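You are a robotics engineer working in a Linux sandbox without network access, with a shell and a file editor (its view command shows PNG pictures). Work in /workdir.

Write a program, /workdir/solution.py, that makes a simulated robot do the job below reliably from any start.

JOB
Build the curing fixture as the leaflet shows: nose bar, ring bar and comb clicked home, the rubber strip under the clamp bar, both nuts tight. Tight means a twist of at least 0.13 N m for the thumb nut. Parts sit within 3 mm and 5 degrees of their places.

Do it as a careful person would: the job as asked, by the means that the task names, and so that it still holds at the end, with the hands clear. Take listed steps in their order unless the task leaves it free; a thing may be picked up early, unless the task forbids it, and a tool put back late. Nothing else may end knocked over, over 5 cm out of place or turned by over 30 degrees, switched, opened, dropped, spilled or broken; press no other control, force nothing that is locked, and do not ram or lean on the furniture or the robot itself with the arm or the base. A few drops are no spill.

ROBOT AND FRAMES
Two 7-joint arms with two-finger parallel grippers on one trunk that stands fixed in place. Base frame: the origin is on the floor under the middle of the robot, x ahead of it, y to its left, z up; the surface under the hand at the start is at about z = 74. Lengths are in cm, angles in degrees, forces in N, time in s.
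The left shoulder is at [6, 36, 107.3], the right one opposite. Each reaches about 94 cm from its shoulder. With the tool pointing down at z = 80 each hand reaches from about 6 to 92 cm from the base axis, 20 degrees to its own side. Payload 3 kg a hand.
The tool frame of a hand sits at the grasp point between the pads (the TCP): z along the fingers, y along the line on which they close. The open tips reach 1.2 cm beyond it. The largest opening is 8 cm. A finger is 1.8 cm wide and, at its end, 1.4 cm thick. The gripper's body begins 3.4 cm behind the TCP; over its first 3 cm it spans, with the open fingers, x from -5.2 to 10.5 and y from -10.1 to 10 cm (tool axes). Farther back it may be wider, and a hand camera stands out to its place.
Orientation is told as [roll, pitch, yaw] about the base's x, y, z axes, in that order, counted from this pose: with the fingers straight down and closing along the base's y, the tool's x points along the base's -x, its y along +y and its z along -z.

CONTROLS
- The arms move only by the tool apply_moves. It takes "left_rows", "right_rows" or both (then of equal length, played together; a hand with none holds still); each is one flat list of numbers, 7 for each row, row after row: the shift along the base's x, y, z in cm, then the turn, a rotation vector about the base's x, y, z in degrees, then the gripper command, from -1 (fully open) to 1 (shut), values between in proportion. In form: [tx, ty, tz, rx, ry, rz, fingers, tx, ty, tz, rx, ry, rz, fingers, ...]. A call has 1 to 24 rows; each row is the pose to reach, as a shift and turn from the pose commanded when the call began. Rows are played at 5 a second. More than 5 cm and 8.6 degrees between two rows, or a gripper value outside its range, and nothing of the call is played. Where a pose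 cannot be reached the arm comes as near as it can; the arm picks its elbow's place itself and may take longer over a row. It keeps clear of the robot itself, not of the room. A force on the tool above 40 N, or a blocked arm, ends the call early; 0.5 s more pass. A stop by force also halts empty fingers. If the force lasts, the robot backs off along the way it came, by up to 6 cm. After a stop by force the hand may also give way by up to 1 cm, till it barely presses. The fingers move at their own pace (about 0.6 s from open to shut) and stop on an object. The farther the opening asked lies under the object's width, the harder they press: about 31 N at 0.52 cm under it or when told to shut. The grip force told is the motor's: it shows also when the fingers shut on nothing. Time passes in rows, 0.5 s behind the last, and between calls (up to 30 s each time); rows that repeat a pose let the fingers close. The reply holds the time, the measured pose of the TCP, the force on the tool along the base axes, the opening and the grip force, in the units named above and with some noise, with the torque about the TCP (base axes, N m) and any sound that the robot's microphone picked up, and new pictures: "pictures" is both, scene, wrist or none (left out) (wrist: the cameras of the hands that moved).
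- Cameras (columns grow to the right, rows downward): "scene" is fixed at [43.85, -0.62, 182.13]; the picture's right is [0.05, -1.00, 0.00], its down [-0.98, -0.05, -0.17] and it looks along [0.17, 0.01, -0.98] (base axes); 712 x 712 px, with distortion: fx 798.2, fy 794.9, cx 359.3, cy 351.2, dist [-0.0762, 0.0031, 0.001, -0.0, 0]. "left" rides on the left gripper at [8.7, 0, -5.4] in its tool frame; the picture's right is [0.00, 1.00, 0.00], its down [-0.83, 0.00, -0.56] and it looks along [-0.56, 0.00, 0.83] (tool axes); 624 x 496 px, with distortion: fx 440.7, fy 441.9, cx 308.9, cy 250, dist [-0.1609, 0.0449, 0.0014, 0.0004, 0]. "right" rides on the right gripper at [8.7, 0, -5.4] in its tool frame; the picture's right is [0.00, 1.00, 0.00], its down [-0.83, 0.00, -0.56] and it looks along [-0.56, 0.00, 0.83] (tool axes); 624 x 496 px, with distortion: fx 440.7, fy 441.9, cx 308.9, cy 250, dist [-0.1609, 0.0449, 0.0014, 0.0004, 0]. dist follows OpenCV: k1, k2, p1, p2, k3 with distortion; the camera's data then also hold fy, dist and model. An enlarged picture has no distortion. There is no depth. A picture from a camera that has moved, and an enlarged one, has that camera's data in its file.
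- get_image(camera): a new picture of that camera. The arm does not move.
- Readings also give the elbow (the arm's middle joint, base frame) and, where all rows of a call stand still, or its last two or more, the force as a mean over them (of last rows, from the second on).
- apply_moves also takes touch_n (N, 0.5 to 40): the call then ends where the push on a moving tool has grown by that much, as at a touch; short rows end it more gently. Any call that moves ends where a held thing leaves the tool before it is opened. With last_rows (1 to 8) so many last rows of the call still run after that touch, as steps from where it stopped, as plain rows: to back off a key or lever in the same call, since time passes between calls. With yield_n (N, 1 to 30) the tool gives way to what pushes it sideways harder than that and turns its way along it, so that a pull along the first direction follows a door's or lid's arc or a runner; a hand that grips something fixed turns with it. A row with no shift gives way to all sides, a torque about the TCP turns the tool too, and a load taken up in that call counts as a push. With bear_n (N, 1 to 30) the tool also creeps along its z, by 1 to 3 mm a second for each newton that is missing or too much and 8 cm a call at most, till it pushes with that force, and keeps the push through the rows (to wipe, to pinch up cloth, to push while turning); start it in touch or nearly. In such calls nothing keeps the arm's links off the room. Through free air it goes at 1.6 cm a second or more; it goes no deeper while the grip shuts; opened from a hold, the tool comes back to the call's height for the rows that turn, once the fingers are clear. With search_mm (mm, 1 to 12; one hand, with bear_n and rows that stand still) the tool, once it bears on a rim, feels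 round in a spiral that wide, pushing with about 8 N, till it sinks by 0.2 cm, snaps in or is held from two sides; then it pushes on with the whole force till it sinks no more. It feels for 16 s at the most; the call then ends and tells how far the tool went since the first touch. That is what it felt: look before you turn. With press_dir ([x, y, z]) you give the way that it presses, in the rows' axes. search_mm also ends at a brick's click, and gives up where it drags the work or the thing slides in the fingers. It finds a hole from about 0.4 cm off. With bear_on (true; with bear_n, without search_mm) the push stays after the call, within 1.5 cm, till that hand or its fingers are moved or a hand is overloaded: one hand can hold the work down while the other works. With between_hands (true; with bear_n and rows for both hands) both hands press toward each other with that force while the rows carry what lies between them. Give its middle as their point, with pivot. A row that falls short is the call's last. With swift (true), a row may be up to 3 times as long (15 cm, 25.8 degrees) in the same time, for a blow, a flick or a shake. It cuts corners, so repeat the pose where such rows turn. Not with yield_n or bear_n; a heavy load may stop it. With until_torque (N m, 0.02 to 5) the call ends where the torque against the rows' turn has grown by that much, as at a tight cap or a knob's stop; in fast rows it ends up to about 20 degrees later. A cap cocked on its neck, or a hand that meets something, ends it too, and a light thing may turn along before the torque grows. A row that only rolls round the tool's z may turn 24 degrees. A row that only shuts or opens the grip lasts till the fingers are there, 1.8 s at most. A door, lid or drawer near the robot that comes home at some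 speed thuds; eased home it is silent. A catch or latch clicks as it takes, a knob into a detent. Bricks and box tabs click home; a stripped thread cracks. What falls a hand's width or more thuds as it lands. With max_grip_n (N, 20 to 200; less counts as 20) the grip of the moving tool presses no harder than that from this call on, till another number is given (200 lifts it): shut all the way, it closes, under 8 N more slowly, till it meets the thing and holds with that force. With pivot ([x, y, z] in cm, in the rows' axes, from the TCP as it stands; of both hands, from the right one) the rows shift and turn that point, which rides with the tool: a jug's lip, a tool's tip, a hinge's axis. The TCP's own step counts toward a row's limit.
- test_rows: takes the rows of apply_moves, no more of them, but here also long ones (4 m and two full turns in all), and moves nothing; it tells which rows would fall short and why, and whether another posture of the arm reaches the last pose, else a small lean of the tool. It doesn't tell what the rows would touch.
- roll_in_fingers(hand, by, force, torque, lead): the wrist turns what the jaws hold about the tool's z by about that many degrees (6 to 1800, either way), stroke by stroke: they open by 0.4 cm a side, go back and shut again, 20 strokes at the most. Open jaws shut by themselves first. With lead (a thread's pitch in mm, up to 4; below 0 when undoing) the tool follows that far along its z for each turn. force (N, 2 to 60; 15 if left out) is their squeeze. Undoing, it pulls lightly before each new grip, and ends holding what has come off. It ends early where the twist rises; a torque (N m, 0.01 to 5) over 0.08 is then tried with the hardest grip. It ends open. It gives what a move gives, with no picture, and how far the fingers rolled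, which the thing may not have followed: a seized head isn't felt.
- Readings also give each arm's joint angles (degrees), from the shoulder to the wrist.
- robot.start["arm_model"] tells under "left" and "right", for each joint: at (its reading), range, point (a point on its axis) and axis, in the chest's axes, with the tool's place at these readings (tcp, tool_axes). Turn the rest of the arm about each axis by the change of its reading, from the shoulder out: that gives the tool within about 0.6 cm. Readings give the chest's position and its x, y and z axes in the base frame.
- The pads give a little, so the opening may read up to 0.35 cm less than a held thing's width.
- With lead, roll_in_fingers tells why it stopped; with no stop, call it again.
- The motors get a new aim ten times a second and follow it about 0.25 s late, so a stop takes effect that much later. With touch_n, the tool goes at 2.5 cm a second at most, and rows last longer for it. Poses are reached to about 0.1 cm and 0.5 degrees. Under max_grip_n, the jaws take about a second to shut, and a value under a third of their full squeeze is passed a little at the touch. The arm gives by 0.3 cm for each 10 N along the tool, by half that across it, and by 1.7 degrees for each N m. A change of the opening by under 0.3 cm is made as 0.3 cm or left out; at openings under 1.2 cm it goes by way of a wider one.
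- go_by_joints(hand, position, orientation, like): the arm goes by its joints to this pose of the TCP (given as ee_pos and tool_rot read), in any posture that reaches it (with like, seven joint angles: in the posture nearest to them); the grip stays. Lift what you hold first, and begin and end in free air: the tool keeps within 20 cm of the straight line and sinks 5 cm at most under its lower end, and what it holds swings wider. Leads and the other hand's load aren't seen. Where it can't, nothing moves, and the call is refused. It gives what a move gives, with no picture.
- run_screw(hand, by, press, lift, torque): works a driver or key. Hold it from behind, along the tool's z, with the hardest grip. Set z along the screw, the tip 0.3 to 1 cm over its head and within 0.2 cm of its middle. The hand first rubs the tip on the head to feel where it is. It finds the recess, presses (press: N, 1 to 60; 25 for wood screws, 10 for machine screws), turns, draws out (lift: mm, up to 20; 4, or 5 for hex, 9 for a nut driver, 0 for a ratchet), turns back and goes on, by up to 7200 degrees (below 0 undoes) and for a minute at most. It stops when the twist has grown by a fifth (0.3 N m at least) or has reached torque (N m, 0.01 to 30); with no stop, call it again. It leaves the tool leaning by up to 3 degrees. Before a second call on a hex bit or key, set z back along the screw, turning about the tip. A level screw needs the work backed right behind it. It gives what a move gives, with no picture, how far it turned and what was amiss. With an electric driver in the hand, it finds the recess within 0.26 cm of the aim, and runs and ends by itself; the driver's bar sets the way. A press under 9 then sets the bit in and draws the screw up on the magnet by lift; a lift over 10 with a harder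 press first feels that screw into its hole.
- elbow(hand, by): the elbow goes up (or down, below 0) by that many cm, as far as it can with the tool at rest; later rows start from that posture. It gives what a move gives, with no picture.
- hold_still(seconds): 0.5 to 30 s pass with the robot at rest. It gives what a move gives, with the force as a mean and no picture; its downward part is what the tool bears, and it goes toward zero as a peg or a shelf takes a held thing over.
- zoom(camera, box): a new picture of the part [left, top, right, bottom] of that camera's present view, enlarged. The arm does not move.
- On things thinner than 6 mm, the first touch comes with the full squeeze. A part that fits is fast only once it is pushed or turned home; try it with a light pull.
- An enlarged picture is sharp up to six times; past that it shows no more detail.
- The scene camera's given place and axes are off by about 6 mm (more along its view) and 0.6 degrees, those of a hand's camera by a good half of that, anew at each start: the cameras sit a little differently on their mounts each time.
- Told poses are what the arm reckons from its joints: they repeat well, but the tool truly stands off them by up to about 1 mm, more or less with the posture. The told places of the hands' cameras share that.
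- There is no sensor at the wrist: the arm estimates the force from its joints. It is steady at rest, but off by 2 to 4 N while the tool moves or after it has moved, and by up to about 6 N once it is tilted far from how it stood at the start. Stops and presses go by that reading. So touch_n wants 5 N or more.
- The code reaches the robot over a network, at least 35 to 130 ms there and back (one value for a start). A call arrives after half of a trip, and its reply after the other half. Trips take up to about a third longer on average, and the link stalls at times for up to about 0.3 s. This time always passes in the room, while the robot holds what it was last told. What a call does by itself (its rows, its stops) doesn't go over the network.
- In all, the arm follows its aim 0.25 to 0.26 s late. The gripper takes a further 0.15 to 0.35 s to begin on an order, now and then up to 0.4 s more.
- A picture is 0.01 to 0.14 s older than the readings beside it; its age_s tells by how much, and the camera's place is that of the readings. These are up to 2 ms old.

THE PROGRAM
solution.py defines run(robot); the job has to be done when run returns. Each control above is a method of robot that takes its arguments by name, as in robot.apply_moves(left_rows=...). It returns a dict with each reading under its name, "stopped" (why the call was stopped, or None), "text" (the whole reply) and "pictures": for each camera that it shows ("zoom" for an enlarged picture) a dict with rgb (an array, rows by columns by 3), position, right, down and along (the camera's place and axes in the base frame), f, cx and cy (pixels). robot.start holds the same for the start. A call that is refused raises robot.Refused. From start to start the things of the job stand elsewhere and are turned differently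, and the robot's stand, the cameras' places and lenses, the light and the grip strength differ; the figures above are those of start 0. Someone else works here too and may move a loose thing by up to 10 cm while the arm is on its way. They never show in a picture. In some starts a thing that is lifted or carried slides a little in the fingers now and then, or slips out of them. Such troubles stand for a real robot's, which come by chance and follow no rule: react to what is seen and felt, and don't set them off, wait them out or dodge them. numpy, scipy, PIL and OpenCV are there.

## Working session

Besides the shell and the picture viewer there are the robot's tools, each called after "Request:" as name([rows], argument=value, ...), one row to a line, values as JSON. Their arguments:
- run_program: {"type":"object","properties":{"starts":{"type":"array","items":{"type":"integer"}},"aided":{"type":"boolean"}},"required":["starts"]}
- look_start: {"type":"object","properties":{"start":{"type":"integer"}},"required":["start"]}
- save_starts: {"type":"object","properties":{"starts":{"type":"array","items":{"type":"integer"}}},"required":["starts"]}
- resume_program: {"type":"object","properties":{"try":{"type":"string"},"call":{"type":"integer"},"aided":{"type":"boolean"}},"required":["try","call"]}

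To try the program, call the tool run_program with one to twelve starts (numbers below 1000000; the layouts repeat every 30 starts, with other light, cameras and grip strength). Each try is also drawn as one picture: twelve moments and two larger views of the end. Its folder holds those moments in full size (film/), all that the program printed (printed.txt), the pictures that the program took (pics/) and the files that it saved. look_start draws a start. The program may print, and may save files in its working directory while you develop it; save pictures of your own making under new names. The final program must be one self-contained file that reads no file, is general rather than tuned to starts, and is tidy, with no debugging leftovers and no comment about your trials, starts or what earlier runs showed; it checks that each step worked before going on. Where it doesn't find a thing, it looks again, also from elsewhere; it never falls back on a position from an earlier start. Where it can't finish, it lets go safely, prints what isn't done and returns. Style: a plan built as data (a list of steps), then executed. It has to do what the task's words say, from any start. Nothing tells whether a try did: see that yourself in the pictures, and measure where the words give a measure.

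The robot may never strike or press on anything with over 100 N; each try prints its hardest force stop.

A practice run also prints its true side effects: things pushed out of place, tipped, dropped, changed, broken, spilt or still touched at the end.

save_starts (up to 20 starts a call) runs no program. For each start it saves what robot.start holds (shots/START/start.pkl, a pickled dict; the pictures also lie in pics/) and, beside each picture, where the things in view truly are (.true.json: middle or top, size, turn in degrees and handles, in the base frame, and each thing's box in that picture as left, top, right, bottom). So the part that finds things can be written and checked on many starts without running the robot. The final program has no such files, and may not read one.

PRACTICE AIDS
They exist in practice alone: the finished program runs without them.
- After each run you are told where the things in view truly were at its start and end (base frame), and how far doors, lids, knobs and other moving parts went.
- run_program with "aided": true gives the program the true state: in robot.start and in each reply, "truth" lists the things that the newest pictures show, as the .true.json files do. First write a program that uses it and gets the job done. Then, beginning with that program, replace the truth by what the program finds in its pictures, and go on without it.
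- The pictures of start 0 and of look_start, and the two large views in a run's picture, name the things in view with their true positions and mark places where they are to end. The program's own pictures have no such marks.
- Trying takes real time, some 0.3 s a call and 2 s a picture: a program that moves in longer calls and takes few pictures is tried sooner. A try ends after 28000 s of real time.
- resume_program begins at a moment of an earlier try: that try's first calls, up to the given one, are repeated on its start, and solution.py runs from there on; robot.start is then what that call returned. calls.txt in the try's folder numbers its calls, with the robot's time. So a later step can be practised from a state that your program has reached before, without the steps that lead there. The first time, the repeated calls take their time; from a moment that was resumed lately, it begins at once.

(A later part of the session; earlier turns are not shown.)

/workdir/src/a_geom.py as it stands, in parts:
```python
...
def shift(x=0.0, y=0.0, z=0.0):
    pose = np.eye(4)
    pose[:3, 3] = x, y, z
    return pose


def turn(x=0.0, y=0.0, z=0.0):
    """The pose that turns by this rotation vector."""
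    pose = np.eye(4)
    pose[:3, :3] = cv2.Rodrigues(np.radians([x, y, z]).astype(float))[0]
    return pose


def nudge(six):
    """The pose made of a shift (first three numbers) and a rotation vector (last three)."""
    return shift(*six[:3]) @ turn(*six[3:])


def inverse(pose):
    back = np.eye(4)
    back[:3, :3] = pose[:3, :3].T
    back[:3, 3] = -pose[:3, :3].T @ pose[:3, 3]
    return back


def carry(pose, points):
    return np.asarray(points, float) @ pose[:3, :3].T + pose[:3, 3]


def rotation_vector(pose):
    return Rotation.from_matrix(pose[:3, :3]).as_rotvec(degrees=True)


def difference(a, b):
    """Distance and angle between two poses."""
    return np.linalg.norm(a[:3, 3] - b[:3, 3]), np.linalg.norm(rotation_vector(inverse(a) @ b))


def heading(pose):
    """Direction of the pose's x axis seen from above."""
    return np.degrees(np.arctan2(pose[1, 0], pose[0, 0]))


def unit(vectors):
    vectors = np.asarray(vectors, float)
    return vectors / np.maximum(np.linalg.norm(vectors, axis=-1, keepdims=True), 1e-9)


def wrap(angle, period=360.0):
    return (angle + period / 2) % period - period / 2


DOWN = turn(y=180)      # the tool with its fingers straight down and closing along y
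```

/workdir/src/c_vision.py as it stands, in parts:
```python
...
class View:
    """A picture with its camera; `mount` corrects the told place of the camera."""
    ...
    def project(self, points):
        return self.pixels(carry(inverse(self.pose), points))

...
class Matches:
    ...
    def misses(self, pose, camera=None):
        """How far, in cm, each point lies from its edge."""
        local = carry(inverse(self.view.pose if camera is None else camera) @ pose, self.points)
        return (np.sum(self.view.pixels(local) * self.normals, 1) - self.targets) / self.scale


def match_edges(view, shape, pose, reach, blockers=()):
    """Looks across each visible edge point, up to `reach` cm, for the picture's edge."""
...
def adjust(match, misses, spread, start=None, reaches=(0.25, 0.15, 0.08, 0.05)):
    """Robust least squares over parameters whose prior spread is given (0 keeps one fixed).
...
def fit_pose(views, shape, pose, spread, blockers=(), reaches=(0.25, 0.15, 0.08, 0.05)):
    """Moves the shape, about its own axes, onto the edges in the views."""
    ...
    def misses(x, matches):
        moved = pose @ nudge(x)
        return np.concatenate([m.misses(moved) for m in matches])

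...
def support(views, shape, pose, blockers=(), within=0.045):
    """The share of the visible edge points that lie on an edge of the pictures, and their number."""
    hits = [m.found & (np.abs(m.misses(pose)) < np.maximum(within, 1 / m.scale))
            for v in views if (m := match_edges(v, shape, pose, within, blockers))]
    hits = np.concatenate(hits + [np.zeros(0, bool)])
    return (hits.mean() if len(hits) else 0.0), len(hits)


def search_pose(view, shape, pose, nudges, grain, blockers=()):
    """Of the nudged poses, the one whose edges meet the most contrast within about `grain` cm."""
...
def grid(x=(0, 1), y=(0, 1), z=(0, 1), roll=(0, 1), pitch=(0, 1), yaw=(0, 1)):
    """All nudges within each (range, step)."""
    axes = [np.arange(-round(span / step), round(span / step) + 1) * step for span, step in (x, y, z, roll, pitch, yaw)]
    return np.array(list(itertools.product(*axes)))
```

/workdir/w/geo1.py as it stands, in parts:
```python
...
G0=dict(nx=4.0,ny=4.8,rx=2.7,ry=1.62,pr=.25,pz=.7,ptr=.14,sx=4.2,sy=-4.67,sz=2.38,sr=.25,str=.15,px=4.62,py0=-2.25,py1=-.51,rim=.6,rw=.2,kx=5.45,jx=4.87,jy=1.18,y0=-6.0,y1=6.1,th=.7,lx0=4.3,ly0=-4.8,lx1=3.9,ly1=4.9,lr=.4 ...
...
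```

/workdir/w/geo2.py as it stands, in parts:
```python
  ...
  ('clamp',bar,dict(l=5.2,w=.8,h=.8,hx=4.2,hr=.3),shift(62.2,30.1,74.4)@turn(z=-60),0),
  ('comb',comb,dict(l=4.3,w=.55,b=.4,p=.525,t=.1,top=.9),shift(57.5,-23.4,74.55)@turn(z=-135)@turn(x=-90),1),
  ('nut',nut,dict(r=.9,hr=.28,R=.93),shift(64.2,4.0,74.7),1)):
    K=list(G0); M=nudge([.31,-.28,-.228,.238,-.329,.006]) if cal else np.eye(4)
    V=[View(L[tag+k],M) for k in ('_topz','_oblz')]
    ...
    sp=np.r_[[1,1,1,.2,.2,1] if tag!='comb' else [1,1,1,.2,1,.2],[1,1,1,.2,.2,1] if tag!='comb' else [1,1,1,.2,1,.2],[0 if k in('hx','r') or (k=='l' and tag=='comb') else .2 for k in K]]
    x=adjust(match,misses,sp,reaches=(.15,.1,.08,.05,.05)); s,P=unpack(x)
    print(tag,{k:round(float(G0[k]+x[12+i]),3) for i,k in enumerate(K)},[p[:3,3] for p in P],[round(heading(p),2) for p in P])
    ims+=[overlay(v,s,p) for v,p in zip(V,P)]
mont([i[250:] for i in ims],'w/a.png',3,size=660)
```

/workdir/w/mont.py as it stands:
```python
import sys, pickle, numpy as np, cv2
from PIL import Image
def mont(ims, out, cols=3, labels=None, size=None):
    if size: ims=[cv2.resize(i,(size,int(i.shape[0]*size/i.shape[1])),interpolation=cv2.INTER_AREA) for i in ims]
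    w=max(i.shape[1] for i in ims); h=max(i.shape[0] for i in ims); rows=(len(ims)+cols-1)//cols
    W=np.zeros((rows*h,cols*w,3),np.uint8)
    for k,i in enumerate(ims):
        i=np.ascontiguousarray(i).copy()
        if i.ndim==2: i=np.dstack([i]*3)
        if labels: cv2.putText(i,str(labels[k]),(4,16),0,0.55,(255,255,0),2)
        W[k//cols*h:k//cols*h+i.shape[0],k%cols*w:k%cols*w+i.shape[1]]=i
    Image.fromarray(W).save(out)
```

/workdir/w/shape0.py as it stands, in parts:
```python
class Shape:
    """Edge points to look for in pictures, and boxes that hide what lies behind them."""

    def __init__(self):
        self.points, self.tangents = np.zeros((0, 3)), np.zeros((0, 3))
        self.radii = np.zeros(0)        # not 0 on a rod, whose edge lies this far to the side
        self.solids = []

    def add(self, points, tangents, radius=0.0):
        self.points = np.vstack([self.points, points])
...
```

View /workdir/w/a.png

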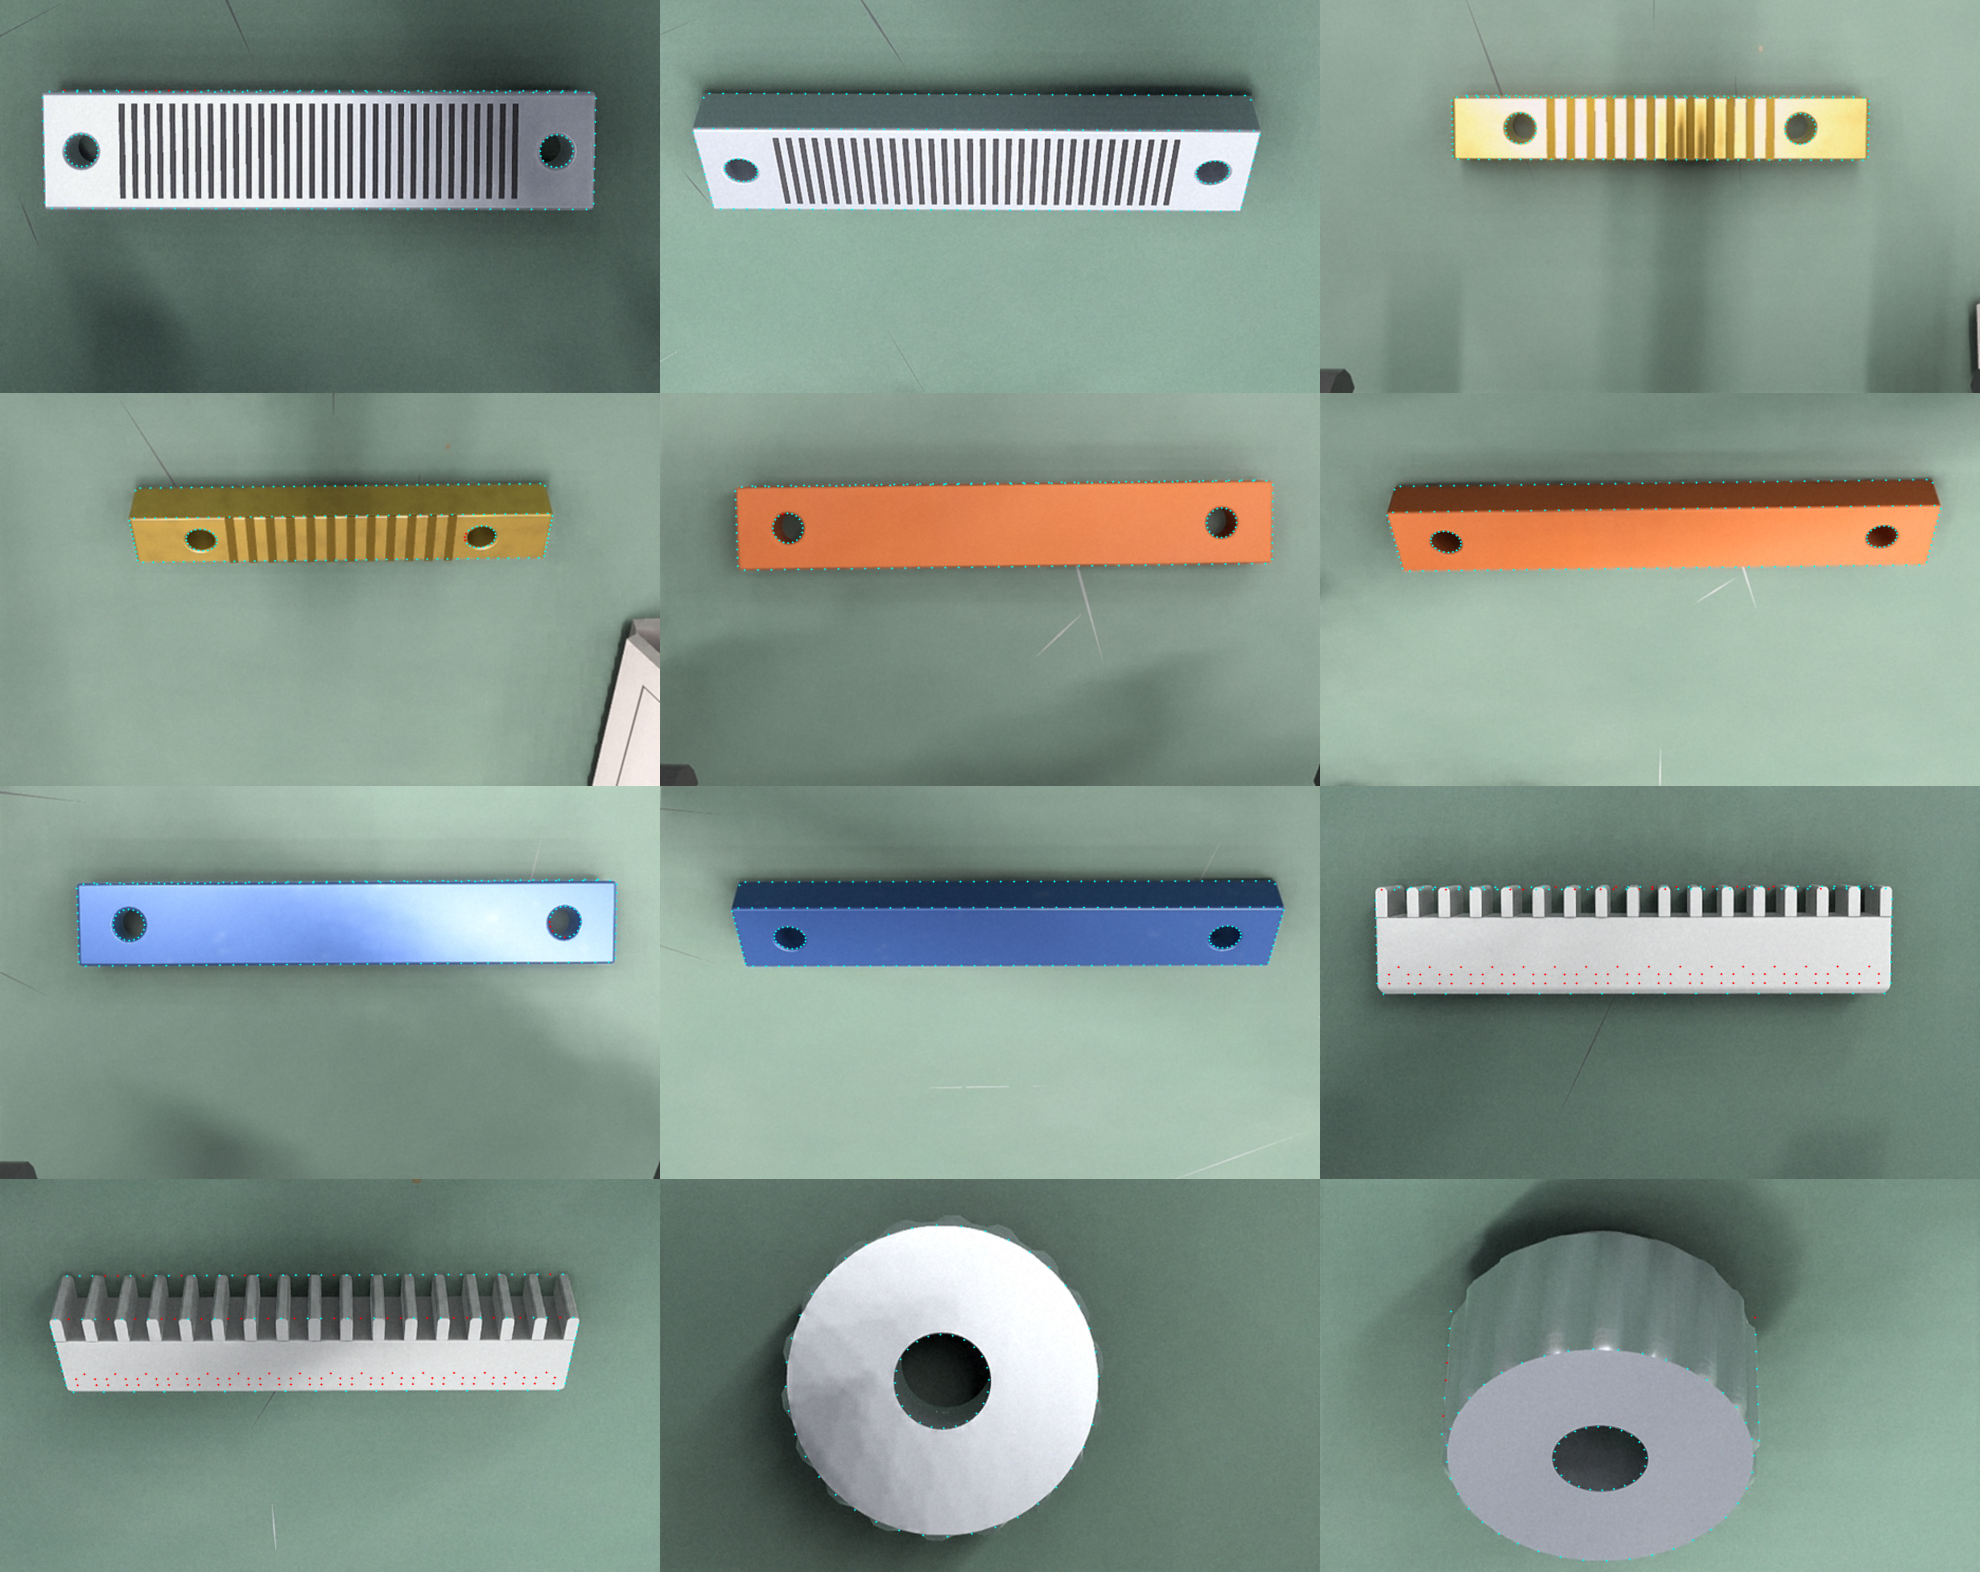

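```bash
cd /workdir; export OMP_NUM_THREADS=1; sed -i 's/turn(x=-90)/turn(x=90)/; s/k in(.hx.,.r.)/k in("hx",)/' w/geo2.py; python3 - <<'EOF'
s=open('w/geo2.py').read()
s=s.replace("    K=list(G0); M=","    if tag not in ('comb','nut'): continue\n    K=list(G0); M=")
s=s.replace("    x=adjust(","    if tag=='nut': sp[2]=sp[8]=0; PP=[P0,P0]\n    x=adjust(")
s=s.replace("3,size=660","2,size=800")
open('w/geo2b.py','w').write(s)
EOF
time python3 w/geo2b.py
```

```text
comb {'l': 4.3, 'w': 0.502, 'b': 0.393, 'p': 0.526, 't': 0.104, 'top': 0.902} [array([ 57.463, -23.459,  74.575]), array([ 57.42 , -23.395,  74.608])] [np.float64(-135.08), np.float64(-135.12)]
nut {'r': 0.921, 'hr': 0.277, 'R': 0.911} [array([64.177,  3.939, 74.7  ]), array([64.189,  3.896, 74.7  ])] [np.float64(-0.0), np.float64(0.0)]
real	0m10.149s
user	0m7.167s
sys	0m3.032s
```

View /workdir/w/a.png

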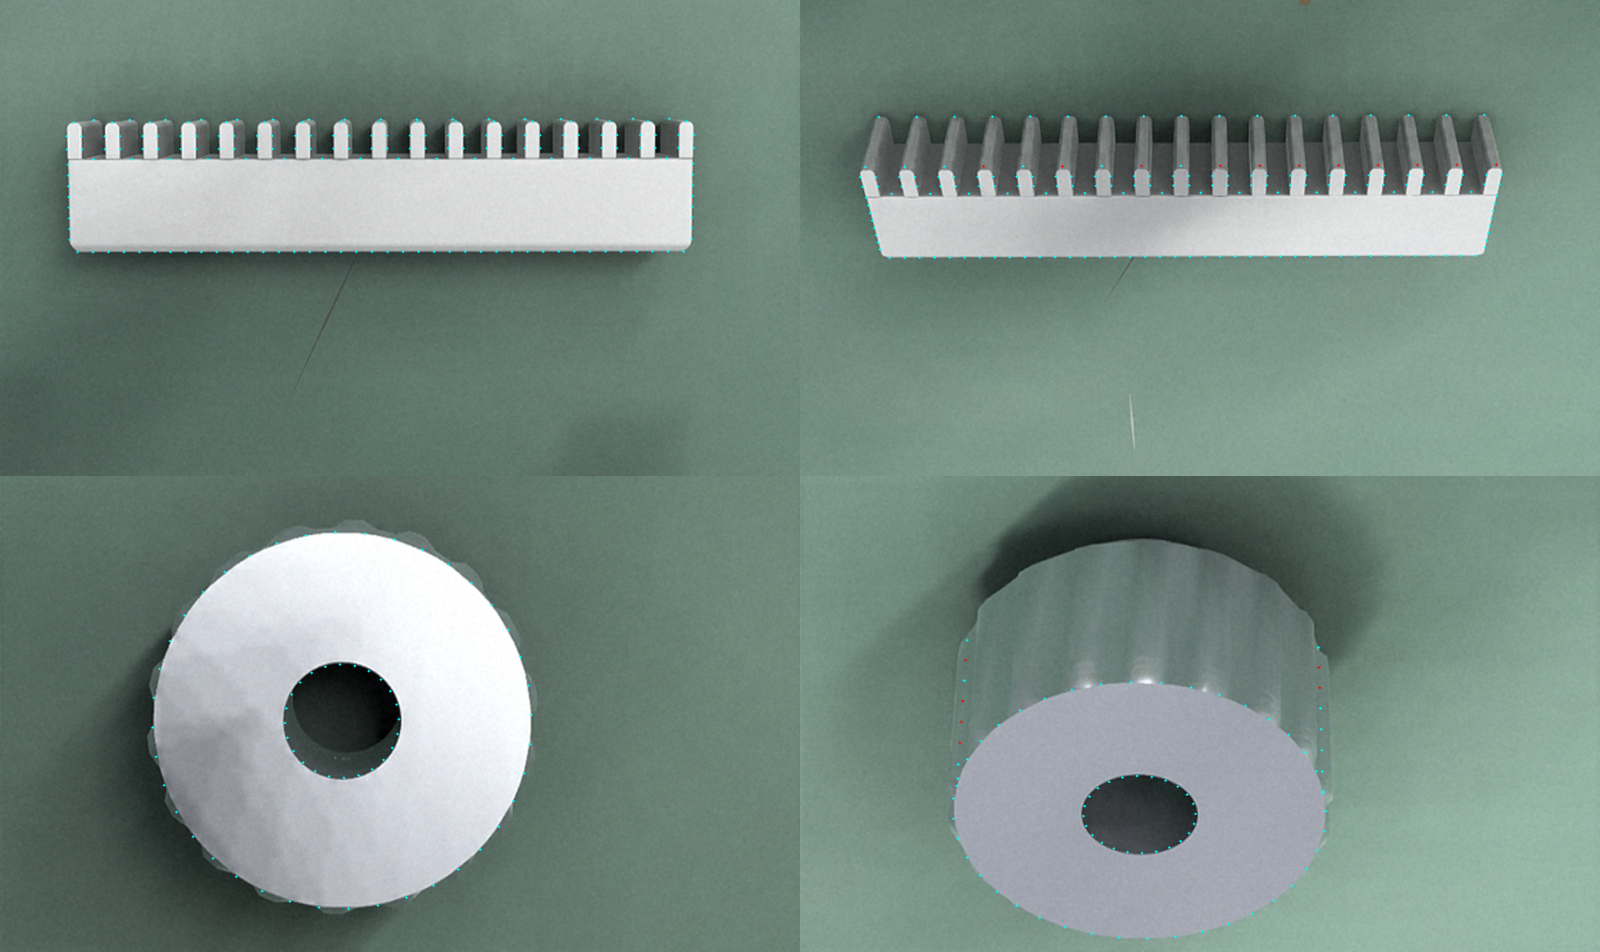

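```bash
cd /workdir; cat > src/b_shapes.py <<'EOF'
# ---------------------------------------------------------------- the kit, as the leaflet draws it

BENCH = 74.0            # height of the bench top
PLATE_HEIGHT = 2.7      # of the plate's face over the bench
STUD_HEIGHT = 2.44      # over the plate's face


class Shape:
    """Edge points to look for in pictures, and boxes that hide what lies behind them."""

    def __init__(self):
        self.points, self.tangents = np.zeros((0, 3)), np.zeros((0, 3))
        self.radii = np.zeros(0)        # not 0 on a rod, whose edge lies this far to the side
        self.solids = []

    def add(self, points, tangents, radius=0.0):
        self.points = np.vstack([self.points, points])
        self.tangents = np.vstack([self.tangents, unit(np.broadcast_to(tangents, np.shape(points)))])
        self.radii = np.r_[self.radii, np.full(len(points), radius)]

    def line(self, a, b, radius=0.0, step=0.2):
        a, b = np.array(a, float), np.array(b, float)
        count = max(1, round(np.linalg.norm(b - a) / step))
        self.add(a + np.outer((np.arange(count) + 0.5) / count, b - a), b - a, radius)

    def rectangle(self, half_x, low_y, high_y, z):
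        for x in (-half_x, half_x):
            self.line((x, low_y, z), (x, high_y, z), step=0.12)
        for y in (low_y, high_y):
            self.line((-half_x, y, z), (half_x, y, z))

    def circle(self, x, y, z, radius, count):
        angle = np.linspace(0, 2 * np.pi, count, endpoint=False)
        c, s = np.cos(angle), np.sin(angle)
        self.add(np.c_[x + radius * c, y + radius * s, np.full(count, z)], np.c_[-s, c, np.zeros(count)])

    def rod(self, x, y, low, high, radius):
        for side in (-radius, radius):
            self.line((x, y, low), (x, y, high), side, step=0.12)

    def solid(self, low, high):
        self.solids.append((shift(*np.add(low, high) / 2), np.subtract(high, low) / 2))

    def placed_solids(self, pose, grow=0.0):
        return [(pose @ place, half + grow) for place, half in self.solids]


def plate_shape():
    """Origin in the middle of the face; x along the bars, y toward the nose bar's pins."""
    shape = Shape()
    for z in (0, -0.7):
        shape.line((-5.0, -6.19, z), (5.0, -6.19, z))
        shape.line((-4.4, 6.19, z), (4.4, 6.19, z))
        for s in (-1, 1):
            shape.line((5.49 * s, -5.7, z), (5.49 * s, -0.1, z))
            shape.line((5.49 * s, 0, z), (4.89 * s, 1.2, z))
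            shape.line((4.89 * s, 1.3, z), (4.89 * s, 5.7, z))
    for s in (-1, 1):
        for x, y in ((4.0, 4.8), (2.7, 1.6)):
            shape.rod(s * x, y, 0.08, 0.5, 0.25)
            shape.circle(s * x, y, 0.73, 0.155, 10)
        shape.rod(4.2 * s, -4.7, 0.1, STUD_HEIGHT - 0.3, 0.255)
        shape.circle(4.2 * s, -4.7, STUD_HEIGHT, 0.15, 10)
        shape.solid((4.2 * s - 0.15, -4.85, 0), (4.2 * s + 0.15, -4.55, STUD_HEIGHT))
    for z in (0, 0.62):
        shape.rectangle(4.63, -2.28, -0.52, z)
    shape.solid((-5.49, -6.19, -0.7), (5.49, 0, 0))
    shape.solid((-4.89, -6.19, -0.7), (4.89, 6.19, 0))
    shape.solid((-4.63, -2.28, -0.1), (4.63, -0.52, 0.62))
    return shape


def bar_shape(size, hole_x, hole_radius):
    half = np.array(size) / 2 - 0.01
    shape = Shape()
    for z in (-half[2], half[2]):
        shape.rectangle(half[0], -half[1], half[1], z)
        for s in (-1, 1):
            shape.circle(s * hole_x, 0, z, hole_radius, 20)
    for sx, sy in itertools.product((-1, 1), repeat=2):
        shape.line(half * (sx, sy, -1), half * (sx, sy, 1), step=0.15)
    shape.solid(-half, half)
    return shape


def comb_shape():
    """Teeth along +z."""
    shape = Shape()
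    for s in (-1, 1):
        shape.line((-4.2, 0.52 * s, -0.87), (4.2, 0.52 * s, -0.87))
        shape.line((4.27 * s, -0.45, -0.87), (4.27 * s, 0.45, -0.87), step=0.12)
        for x in (-4.3, 4.3):
            shape.line((x, 0.54 * s, -0.8), (x, 0.54 * s, 0.4), step=0.12)
    for x in np.arange(-8, 9) * 0.526:
        shape.line((x, -0.45, 0.89), (x, 0.45, 0.89), 0.0, step=0.3)
        for sx, sy in itertools.product((-1, 1), repeat=2):
            shape.line((x + 0.1 * sx, 0.54 * sy, 0.45), (x + 0.1 * sx, 0.54 * sy, 0.8))
    shape.solid((-4.3, -0.54, -0.87), (4.3, 0.54, 0.87))
    return shape


def nut_shape():
    shape = Shape()
    for z in (-0.7, 0.7):
        shape.circle(0, 0, z, 0.277, 24)
    shape.circle(0, 0, 0.7, 0.92, 48)
    shape.rod(0, 0, -0.5, 0.5, 0.94)
    shape.solid((-0.64, -0.64, -0.7), (0.64, 0.64, 0.7))
    return shape


@dataclass(eq=False)
class Kind:
    """A kind of part: origin in its middle, x along it, z up when it is built in."""
    name: str
    size: tuple
    shape: Shape


NOSE_BAR = Kind("nose bar", (9.3, 2.0, 0.9), bar_shape((9.3, 2.0, 0.9), 4.0, 0.28))
RING_BAR = Kind("ring bar", (8.04, 1.22, 0.9), bar_shape((8.04, 1.22, 0.9), 2.7, 0.295))
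COMB = Kind("comb", (8.6, 1.1, 1.8), comb_shape())
STRIP = Kind("rubber strip", (10.4, 1.62, 0.8), bar_shape((10.4, 1.62, 0.8), 4.2, 0.29))
CLAMP_BAR = Kind("clamp bar", (10.4, 1.6, 0.8), bar_shape((10.4, 1.6, 0.8), 4.2, 0.3))
NUT = Kind("thumb nut", (1.88, 1.88, 1.4), nut_shape())
PLATE = Kind("plate", (11.0, 12.4, 2.7), plate_shape())
EOF
cat > src/d_arms.py <<'EOF'
# ---------------------------------------------------------------- the arms

HANDS = ("left", "right")
TIPS = 1.2              # the finger tips reach this far beyond the TCP
CAMERA = shift(8.7, 0, -5.4) @ np.array([[0, -0.8266, -0.5629, 0], [1, 0, 0, 0], [0, -0.5629, 0.8266, 0], [0, 0, 0, 1]])


def other(hand):
    return "left" if hand == "right" else "right"


def between(a, b, step, angle):
    """Poses from a (left out) to b, no farther apart than `step` cm and `angle` degrees."""
    distance, swing = difference(a, b)
    count = max(1, int(np.ceil(max(distance / step, swing / angle))))
    vector = rotation_vector(inverse(a) @ b)
    return [shift(*(b - a)[:3, 3] * k / count) @ a @ turn(*vector * k / count) for k in range(1, count + 1)]


def finger_solids(tool, opening):
    solids = []
    for s in (-1, 1):
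        solids.append((tool @ shift(0, s * (opening / 2 + 0.68), 0.3), np.array([0.95, 0.72, 0.95])))
        solids.append((tool @ shift(0, s * (opening / 2 + 1.4), -2.0), np.array([1.15, 1.15, 1.4])))
    return solids


class Arms:
    """The robot's controls, in terms of poses."""

    def __init__(self, robot):
        self.robot = robot
        self.reading = robot.start
        self.aim = {hand: self.pose(hand) for hand in HANDS}
        self.asked = {hand: 8.0 for hand in HANDS}          # opening of the fingers
        self.mount = {hand: np.eye(4) for hand in HANDS}    # correction of the told camera place

    def pose(self, hand):
        pose = shift(*self.reading[f"{hand}_ee_pos"])
        pose[:3, :3] = Rotation.from_euler("xyz", self.reading[f"{hand}_tool_rot"], degrees=True).as_matrix()
        return pose @ DOWN

    def opening(self, hand):
        return self.reading[f"{hand}_width"]

    def call(self, control, **arguments):
        reply = getattr(self.robot, control)(**arguments)
        if "left_ee_pos" in reply:
            self.reading = reply
        return reply

    def rows(self, hand, poses):
        start = self.aim[hand]
        fingers = float(np.clip(1 - self.asked[hand] / 4, -1, 1))
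        return [float(v) for pose in poses
                for v in (*(pose - start)[:3, 3], *rotation_vector(pose @ inverse(start)), fingers)]

    def play(self, hand, poses, **options):
        """One call; afterwards the aim is where the arm was sent, or where it stopped."""
        reply = self.call("apply_moves", **{f"{hand}_rows": self.rows(hand, poses)}, **options)
        distance, angle = difference(poses[-1], self.pose(hand))
        astray = reply["stopped"] or "bear_n" in options or distance > 0.25 or angle > 1.0
        self.aim[hand] = self.pose(hand) if astray else poses[-1]
        return reply

    def move(self, hand, *targets, step=3.5, **options):
        """Straight from target to target; gives the last reply."""
        poses = [self.aim[hand]]
        for target in targets:
            poses += between(poses[-1], target, step, 7.0)
        for first in range(1, len(poses), 24):
            reply = self.play(hand, poses[first:first + 24], **options)
            if reply["stopped"]:
                break
        return reply

    def settle(self, hand, target):
        """Goes to the target and takes out what the arm's friction leaves over."""
        self.move(hand, target, step=1.0)
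        for _ in range(3):
            distance, angle = difference(self.pose(hand), target)
            if distance < 0.05 and angle < 0.35:
                break
            self.aim[hand] = self.pose(hand)
            self.move(hand, target)

    def set_fingers(self, hand, opening, **options):
        self.asked[hand] = opening
        return self.play(hand, [self.aim[hand]] * 3, **options)

    def look(self, hand, points=None):
        """A picture from the hand's camera, enlarged round the points if there are any."""
        if points is None:
            picture = self.call("get_image", camera=hand)["pictures"][hand]
        else:
            whole = View(self.robot.start["pictures"][hand])
            whole.pose = self.pose(hand) @ CAMERA @ self.mount[hand]
            pixels = np.clip(whole.project(points), 0, whole.size)
            middle = (pixels.min(0) + pixels.max(0)) / 2
            half = np.maximum(np.ptp(pixels, axis=0) / 2, 45)
            box = np.clip([middle - half, middle + half], 0, whole.size).ravel()
            picture = self.call("zoom", camera=hand, box=[int(v) for v in box])["pictures"]["zoom"]
        return View(picture, self.mount[hand])
EOF
cat > w/dbg.py <<'EOF'
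import pickle
np.set_printoptions(precision=3, suppress=True, linewidth=170)
def overlay(v,items,blockers=(),scale=1.5,within=0.045):
    im=cv2.resize(v.rgb,None,fx=scale,fy=scale,interpolation=cv2.INTER_CUBIC)
    for s,pose,bl in items:
        m=match_edges(v,s,pose,within,bl)
        if m:
            u=v.project(carry(pose,m.points)); ok=m.found&(np.abs(m.misses(pose))<np.maximum(within,1/m.scale))
            for a,o in zip(u,ok): cv2.circle(im,tuple(int(round(((k+.5)*scale-.5)*16)) for k in a),18,(0,255,255) if o else (255,0,0),-1,cv2.LINE_AA,4)
    return im
_n=[0]
def save(tag,v,items):
    _n[0]+=1; cv2.imwrite(f'o{_n[0]:03d}_{tag}.jpg',overlay(v,items)[...,::-1])
def six(p): return np.r_[p[:3,3],rotation_vector(p)]
def brief(r,h):
    keep=[l for l in r['text'].split('\n') if not l.startswith((other(h),'chest','time',h+'_elbow',h+'_joint',h+' joints'))]
    return f"t={r.get('time')} "+' | '.join(keep).replace(h+'_','')
EOF
cat > w/exp_common.py <<'EOF'
def viewpoint(point, yaw, pitch, dist):
    cam = turn(z=yaw) @ turn(y=pitch) @ DOWN @ CAMERA
    cam[:3, 3] = np.array(point) - dist * cam[:3, 2]
    return cam @ inverse(CAMERA)
def corners(kind, pose, margin):
    return carry(pose, np.array(list(itertools.product((-1,1),repeat=3))) * (np.array(kind.size)/2+margin))
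def calibrate(A, h, P, yaws):
    V=[]; PP=[]
    for yaw,pitch in yaws:
        A.move(h, viewpoint(P[:3,3], yaw, pitch, 22))
        v=A.look(h, corners(PLATE,P,1.5))
        q=search_pose(v,PLATE.shape,P,grid(x=(1.6,.2),y=(1.6,.2),z=(1.2,.4),yaw=(2,2)),.2)
        q=fit_pose([v],PLATE.shape,q,[1,1,1,.5,.5,3],reaches=(.4,.25,.15,.08,.05))
        print('cal view',six(inverse(P)@q),support([v],PLATE.shape,q)); V.append(v); PP.append(inverse(v.told)@q)
    from scipy.optimize import least_squares
    def res(x): return np.concatenate([six(inverse(P@nudge([x[0],x[1],0,0,0,x[2]]))@v.told@nudge(x[3:])@q)*[1,1,1,.1,.1,.1] for v,q in zip(V,PP)])
    s=least_squares(res,np.zeros(9)); print('calib',s.x,np.abs(s.fun).max())
    A.mount[h]=nudge(s.x[3:]); return P@nudge([s.x[0],s.x[1],0,0,0,s.x[2]])
def truth_pose(t, z):
    p=shift(t['centre'][0],t['centre'][1],z)@turn(z=t['yaw'])
    return p@turn(x=90) if t['tilt']==90 else p
def pick(A,h,kind,pose,yaw,width,tip=0.25):
    G=shift(pose[0,3],pose[1,3],BENCH+TIPS+tip)@turn(z=yaw)@DOWN
    A.asked[h]=8
    cur=A.aim[h]; A.move(h,shift(z=max(0,84-cur[2,3]))@cur,shift(z=8.5)@G)
    v=A.look(h); bl=finger_solids(A.pose(h),8)
    flat=shift(*pose[:3,3]); lie=inverse(flat)@pose
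    q=fit_pose([v],kind.shape,pose,[1,1,.02,.05,.05,3] if abs(pose[2,2])>.5 else [1,.02,1,.05,3,.05],bl)
    print('part',kind.name,six(inverse(pose)@q),support([v],kind.shape,q,bl)); save('part',v,[(kind.shape,q,bl)])
    G=shift(q[0,3],q[1,3],BENCH+TIPS+tip)@turn(z=yaw+(wrap(heading(q)-yaw,180) if kind is not NUT else 0))@DOWN
    A.asked[h]=width+1.4
    A.move(h,shift(z=2)@G); A.settle(h,G)
    r=A.set_fingers(h,0); print(brief(r,h))
    H=inverse(A.pose(h))@q; print('held exp',six(H))
    H=held(A,h,kind,H,'onbench')[0]
    A.move(h,shift(z=7.5)@G)
    return H
def held(A,h,kind,H,tag):
    v=A.look(h); T=A.pose(h); bl=finger_solids(T,A.opening(h))
    q=fit_pose([v],kind.shape,T@H,[.3,.1,.3,.5,2,1] if kind is not NUT else [.3,.3,.3,2,2,0],bl)
    print('held',tag,six(inverse(T@H)@q),support([v],kind.shape,q,bl)); save('held',v,[(kind.shape,q,bl)])
    return inverse(T)@q,v
def hover(A,h,kind,H,P,seat,yaw,gap,built=()):
    if abs(wrap(heading(P@seat@inverse(H)@DOWN)-yaw))>90: seat=seat@turn(z=180)
    def tool(P,H):
        t=P@seat@inverse(H)
        q=shift(*t[:3,3])@turn(z=heading(t@DOWN))@DOWN
        return shift(*((P@seat)[:3,3]-(q@H)[:3,3]))@q
    G=tool(P,H); A.move(h,shift(z=83-G[2,3])@G,shift(z=gap)@G)
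    H,v=held(A,h,kind,H,'hover'); T=A.pose(h)
    bl=finger_solids(T,A.opening(h))+kind.shape.placed_solids(T@H,.05)+[s for k,p in built for s in k.shape.placed_solids(P@p,.03)]
    q=fit_pose([v],PLATE.shape,P,[1,1,.05,.1,.1,3],bl); print('plate',six(inverse(P)@q),support([v],PLATE.shape,q,bl))
    save('hover',v,[(PLATE.shape,q,bl),(kind.shape,T@H,finger_solids(T,A.opening(h)))])
    return tool(q,H),q,H
EOF
cat > w/exp1.py <<'EOF'
def run(robot):
    A=Arms(robot); T={}
    for t in robot.start['truth']: T.setdefault(t['name'],t)
    A.move('left',shift(45,42,105)@DOWN); h='right'
    P=calibrate(A,h,truth_pose(T['fixture plate'],76.7),[(0,25),(-60,0),(30,0),(110,0)])
    print(six(P))
    H=pick(A,h,NOSE_BAR,truth_pose(T['slotted nose bar'],74.45),-35,2.0)
    G,P,H=hover(A,h,NOSE_BAR,H,P,shift(0,4.8,.45),10,1.5)
    A.settle(h,shift(z=1.0)@G); print('goal',six(G@DOWN),brief(A.reading,h))
    for k in range(14):
        r=A.move(h,shift(z=.85-.15*k)@G); print(round(.85-.15*k,2),round(A.pose(h)[2,3]-G[2,3],2),brief(r,h))
        if r['stopped'] or r[h+'_force'][2]>28: break
    held(A,h,NOSE_BAR,H,'pressed')
    A.move(h,G); print(brief(A.set_fingers(h,2.5),h)); A.move(h,shift(z=7)@G)
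    v=A.look(h); q=fit_pose([v],PLATE.shape,P,[1,1,.05,.1,.1,3]); print('plate',six(inverse(P)@q))
    n=fit_pose([v],NOSE_BAR.shape,q@shift(0,4.8,.45),[.05,.05,.5,.5,3,.5]); print('nose',six(inverse(q)@n))
    save('after',v,[(PLATE.shape,q,()),(NOSE_BAR.shape,n,())])
EOF
cat src/a_geom.py src/b_shapes.py src/c_vision.py src/d_arms.py w/dbg.py w/exp_common.py w/exp1.py > solution.py
```

```text
(no output)
```

Request:
run_program(starts=[1], aided=true)

```text
start 1: the program ran to its end; ended at 55 s after 40 calls; force stops 0; side effects: none; picture: runs/007_start1/film.png
truly, at the start (base frame, cm): fixture plate middle [50.5, -3.4, 76.6], turned -170.0 degrees; rubber strip middle [55.1, 11.7, 74.4], turned -110.0 degrees; clamp bar middle [62.2, 30.1, 74.4], turned -60.0 degrees; slotted nose bar middle [40.4, -17.4, 74.4], turned 145.0 degrees; brass ring bar middle [66.8, 21.8, 74.4], turned -177.0 degrees; cord comb middle [57.5, -23.4, 74.5], turned -135.0 degrees; thumb nut middle [64.2, 4.0, 74.7], turned -137.0 degrees; thumb nut middle [62.4, -0.4, 74.7], turned 53.0 degrees; blue connector middle [59.0, 43.0, 77.2], turned -90.0 degrees; beige connector middle [59.0, 46.2, 77.2], turned -90.0 degrees; blue connector middle [59.0, 49.4, 77.2], turned -90.0 degrees; teal connector middle [59.0, 52.6, 77.2], turned -90.0 degrees; connector rack middle [59.0, 51.0, 74.8], turned -90.0 degrees; beige connector middle [59.0, 55.8, 77.2], turned -90.0 degrees; holder knob middle [68.5, 55.0, 75.4], turned -90.0 degrees; leaflet middle [85.1, -1.2, 87.3], turned -84.0 degrees
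truly, at the end (base frame, cm): fixture plate middle [50.5, -3.5, 76.6], turned -171.0 degrees; rubber strip middle [55.1, 11.7, 74.4], turned -110.0 degrees; clamp bar middle [62.2, 30.1, 74.4], turned -60.0 degrees; slotted nose bar middle [51.3, -8.2, 77.2], turned -171.0 degrees; brass ring bar middle [66.8, 21.8, 74.4], turned -177.0 degrees; cord comb middle [57.5, -23.4, 74.5], turned -135.0 degrees; thumb nut middle [64.2, 4.0, 74.7], turned -137.0 degrees; thumb nut middle [62.4, -0.4, 74.7], turned 53.0 degrees; blue connector middle [59.0, 43.0, 77.2], turned -90.0 degrees; beige connector middle [59.0, 46.2, 77.2], turned -90.0 degrees; blue connector middle [59.0, 49.4, 77.2], turned -90.0 degrees; teal connector middle [59.0, 52.6, 77.2], turned -90.0 degrees; leaflet middle [85.1, -1.2, 87.3], turned -84.0 degrees; beige connector middle [59.0, 55.8, 77.2], turned -90.0 degrees; connector rack middle [59.0, 51.0, 74.8], turned -90.0 degrees; holder knob middle [68.5, 55.0, 75.4], turned -90.0 degrees
eld hover [ 0.063 -0.017 -0.003 -0.061 -0.859 -0.174] (np.float64(0.9734513274336283), 113)
plate [-0.026 -0.032  0.038 -0.015  0.027  0.025] (np.float64(0.9732142857142857), 336)
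goal [51.47  -8.125 78.138  0.    -0.     8.981] t=42.9 ee_pos: [51.5, -8.14, 79.09] | tool_rot: [-0.1, -0.1, 8.9] | force: [0.7, 1.5, -0.4] | wrist_torque: [-0.29, 0.01, 0.04] | width: 1.9 | grasp_force: 36.1
0.85 0.82 t=43.7 ee_pos: [51.49, -8.1, 78.96] | tool_rot: [-0.1, -0.1, 8.9] | force: [0.4, 2.0, -0.2] | wrist_torque: [-0.28, 0.07, 0.11] | width: 1.9 | grasp_force: 36.1
0.7 0.7 t=44.5 ee_pos: [51.5, -8.09, 78.84] | tool_rot: [-0.1, -0.1, 9.0] | force: [0.3, 2.0, -0.1] | wrist_torque: [-0.28, 0.08, 0.13] | width: 1.9 | grasp_force: 35.9
0.55 0.67 t=45.2 ee_pos: [51.48, -8.09, 78.81] | tool_rot: [-0.1, -0.1, 9.0] | force: [-0.7, 1.5, 2.9] | wrist_torque: [-0.29, 0.12, 0.13] | width: 1.9 | grasp_force: 35.5
0.4 0.66 t=46.0 ee_pos: [51.47, -8.09, 78.8] | tool_rot: [-0.1, -0.1, 9.0] | force: [-2.0, 0.5, 7.5] | wrist_torque: [-0.31, 0.17, 0.18] | width: 1.9 | grasp_force: 36.3
0.25 0.65 t=46.8 ee_pos: [51.47, -8.09, 78.79] | tool_rot: [-0.1, -0.1, 9.1] | force: [-5.2, -1.6, 17.1] | wrist_torque: [-0.35, 0.23, 0.2] | width: 1.9 | grasp_force: 36.0
0.1 -0.09 t=47.6 ee_pos: [51.47, -8.13, 78.05] | tool_rot: [0.0, -0.2, 9.1] | force: [-2.9, 1.0, 13.9] | wrist_torque: [-0.23, 0.04, 0.22] | width: 1.9 | grasp_force: 35.8 | heard: snap
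-0.05 -0.09 t=48.4 ee_pos: [51.47, -8.13, 78.05] | tool_rot: [0.0, -0.2, 9.1] | force: [-4.4, -0.9, 16.5] | wrist_torque: [-0.22, 0.07, 0.23] | width: 1.9 | grasp_force: 35.8
-0.2 -0.09 t=49.2 ee_pos: [51.48, -8.12, 78.05] | tool_rot: [0.0, -0.2, 9.1] | force: [-5.9, -1.9, 21.2] | wrist_torque: [-0.25, 0.11, 0.22] | width: 1.9 | grasp_force: 36.2
-0.35 -0.09 t=50.0 ee_pos: [51.48, -8.12, 78.05] | tool_rot: [0.0, -0.2, 9.2] | force: [-6.7, -2.3, 23.7] | wrist_torque: [-0.25, 0.13, 0.23] | width: 1.9 | grasp_force: 35.7
-0.5 -0.18 t=50.7 ee_pos: [51.51, -8.11, 77.96] | tool_rot: [0.0, 0.0, 8.9] | force: [-9.0, -4.0, 31.4] | wrist_torque: [-0.42, 0.15, 0.23] | width: 1.9 | grasp_force: 35.9
held pressed [ 0.062  0.006  0.257 -0.013  0.114 -0.06 ] (np.float64(1.0), 111)
t=54.2 ee_pos: [51.49, -8.16, 77.97] | tool_rot: [0.0, -0.1, 8.9] | force: [0.0, 2.3, 0.5] | mean force: [0.14, 2.47, 0.82] | wrist_torque: [-0.26, 0.03, 0.11] | width: 2.52 | grasp_force: 0.1
plate [-0.03   0.03  -0.024 -0.01   0.007 -0.115]
nose [ 0.057  4.804  0.601 -0.013 -0.394 -0.026]
```

```bash
cd /workdir; R=$(ls -d runs/* | tail -1); cut -c1-420 $R/printed.txt; cat > w/show.py <<'EOF'
import sys,glob; sys.path.insert(0,'w')
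from mont import *
fs=[f for a in sys.argv[3:] for f in sorted(glob.glob(a))]
mont([np.array(Image.open(f).convert('RGB')) for f in fs],'w/a.png',int(sys.argv[1]),[f.split('/')[-1][:-4] for f in fs],size=int(sys.argv[2]))
EOF
python3 w/show.py 3 660 "$R/o*.jpg"
```

```text
cal view [-0.357  0.321 -0.147 -0.426  0.149 -0.597] (np.float64(0.949438202247191), 534)
cal view [ 0.045  0.52   0.055 -0.02   0.181 -0.483] (np.float64(0.9044585987261147), 628)
cal view [-0.445  0.099  0.034 -0.207  0.069 -0.524] (np.float64(0.8774834437086093), 604)
cal view [-0.107 -0.379  0.022 -0.192 -0.142 -0.53 ] (np.float64(0.9083191850594228), 589)
calib [ 0.007  0.064 -1.214  0.395 -0.318 -0.203  0.118 -0.525  0.505] 0.020272217051619634
[  50.504   -3.465   76.7     -0.      -0.    -171.214]
part nose bar [ 0.    -0.01   0.006 -0.     0.002 -0.583] (np.float64(0.9800995024875622), 201)
t=35.7 ee_pos: [40.49, -17.41, 75.47] | tool_rot: [0.0, 0.0, -35.9] | force: [0.5, 2.5, 0.9] | mean force: [-0.04, 1.7, 1.2] | wrist_torque: [-0.4, 0.06, 0.05] | width: 1.9 | grasp_force: 35.3
held exp [  0.079  -0.035   1.014 179.999  -0.498   0.003]
held onbench [ 0.073 -0.004  0.068 -0.053  1.281 -0.316] (np.float64(0.9910714285714286), 112)
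held hover [ 0.063 -0.017 -0.003 -0.061 -0.859 -0.174] (np.float64(0.9734513274336283), 113)
plate [-0.026 -0.032  0.038 -0.015  0.027  0.025] (np.float64(0.9732142857142857), 336)
goal [51.47  -8.125 78.138  0.    -0.     8.981] t=42.9 ee_pos: [51.5, -8.14, 79.09] | tool_rot: [-0.1, -0.1, 8.9] | force: [0.7, 1.5, -0.4] | wrist_torque: [-0.29, 0.01, 0.04] | width: 1.9 | grasp_force: 36.1
0.85 0.82 t=43.7 ee_pos: [51.49, -8.1, 78.96] | tool_rot: [-0.1, -0.1, 8.9] | force: [0.4, 2.0, -0.2] | wrist_torque: [-0.28, 0.07, 0.11] | width: 1.9 | grasp_force: 36.1
0.7 0.7 t=44.5 ee_pos: [51.5, -8.09, 78.84] | tool_rot: [-0.1, -0.1, 9.0] | force: [0.3, 2.0, -0.1] | wrist_torque: [-0.28, 0.08, 0.13] | width: 1.9 | grasp_force: 35.9
0.55 0.67 t=45.2 ee_pos: [51.48, -8.09, 78.81] | tool_rot: [-0.1, -0.1, 9.0] | force: [-0.7, 1.5, 2.9] | wrist_torque: [-0.29, 0.12, 0.13] | width: 1.9 | grasp_force: 35.5
0.4 0.66 t=46.0 ee_pos: [51.47, -8.09, 78.8] | tool_rot: [-0.1, -0.1, 9.0] | force: [-2.0, 0.5, 7.5] | wrist_torque: [-0.31, 0.17, 0.18] | width: 1.9 | grasp_force: 36.3
0.25 0.65 t=46.8 ee_pos: [51.47, -8.09, 78.79] | tool_rot: [-0.1, -0.1, 9.1] | force: [-5.2, -1.6, 17.1] | wrist_torque: [-0.35, 0.23, 0.2] | width: 1.9 | grasp_force: 36.0
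0.1 -0.09 t=47.6 ee_pos: [51.47, -8.13, 78.05] | tool_rot: [0.0, -0.2, 9.1] | force: [-2.9, 1.0, 13.9] | wrist_torque: [-0.23, 0.04, 0.22] | width: 1.9 | grasp_force: 35.8 | heard: snap
-0.05 -0.09 t=48.4 ee_pos: [51.47, -8.13, 78.05] | tool_rot: [0.0, -0.2, 9.1] | force: [-4.4, -0.9, 16.5] | wrist_torque: [-0.22, 0.07, 0.23] | width: 1.9 | grasp_force: 35.8
-0.2 -0.09 t=49.2 ee_pos: [51.48, -8.12, 78.05] | tool_rot: [0.0, -0.2, 9.1] | force: [-5.9, -1.9, 21.2] | wrist_torque: [-0.25, 0.11, 0.22] | width: 1.9 | grasp_force: 36.2
-0.35 -0.09 t=50.0 ee_pos: [51.48, -8.12, 78.05] | tool_rot: [0.0, -0.2, 9.2] | force: [-6.7, -2.3, 23.7] | wrist_torque: [-0.25, 0.13, 0.23] | width: 1.9 | grasp_force: 35.7
-0.5 -0.18 t=50.7 ee_pos: [51.51, -8.11, 77.96] | tool_rot: [0.0, 0.0, 8.9] | force: [-9.0, -4.0, 31.4] | wrist_torque: [-0.42, 0.15, 0.23] | width: 1.9 | grasp_force: 35.9
held pressed [ 0.062  0.006  0.257 -0.013  0.114 -0.06 ] (np.float64(1.0), 111)
t=54.2 ee_pos: [51.49, -8.16, 77.97] | tool_rot: [0.0, -0.1, 8.9] | force: [0.0, 2.3, 0.5] | mean force: [0.14, 2.47, 0.82] | wrist_torque: [-0.26, 0.03, 0.11] | width: 2.52 | grasp_force: 0.1
plate [-0.03   0.03  -0.024 -0.01   0.007 -0.115]
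nose [ 0.057  4.804  0.601 -0.013 -0.394 -0.026]
```

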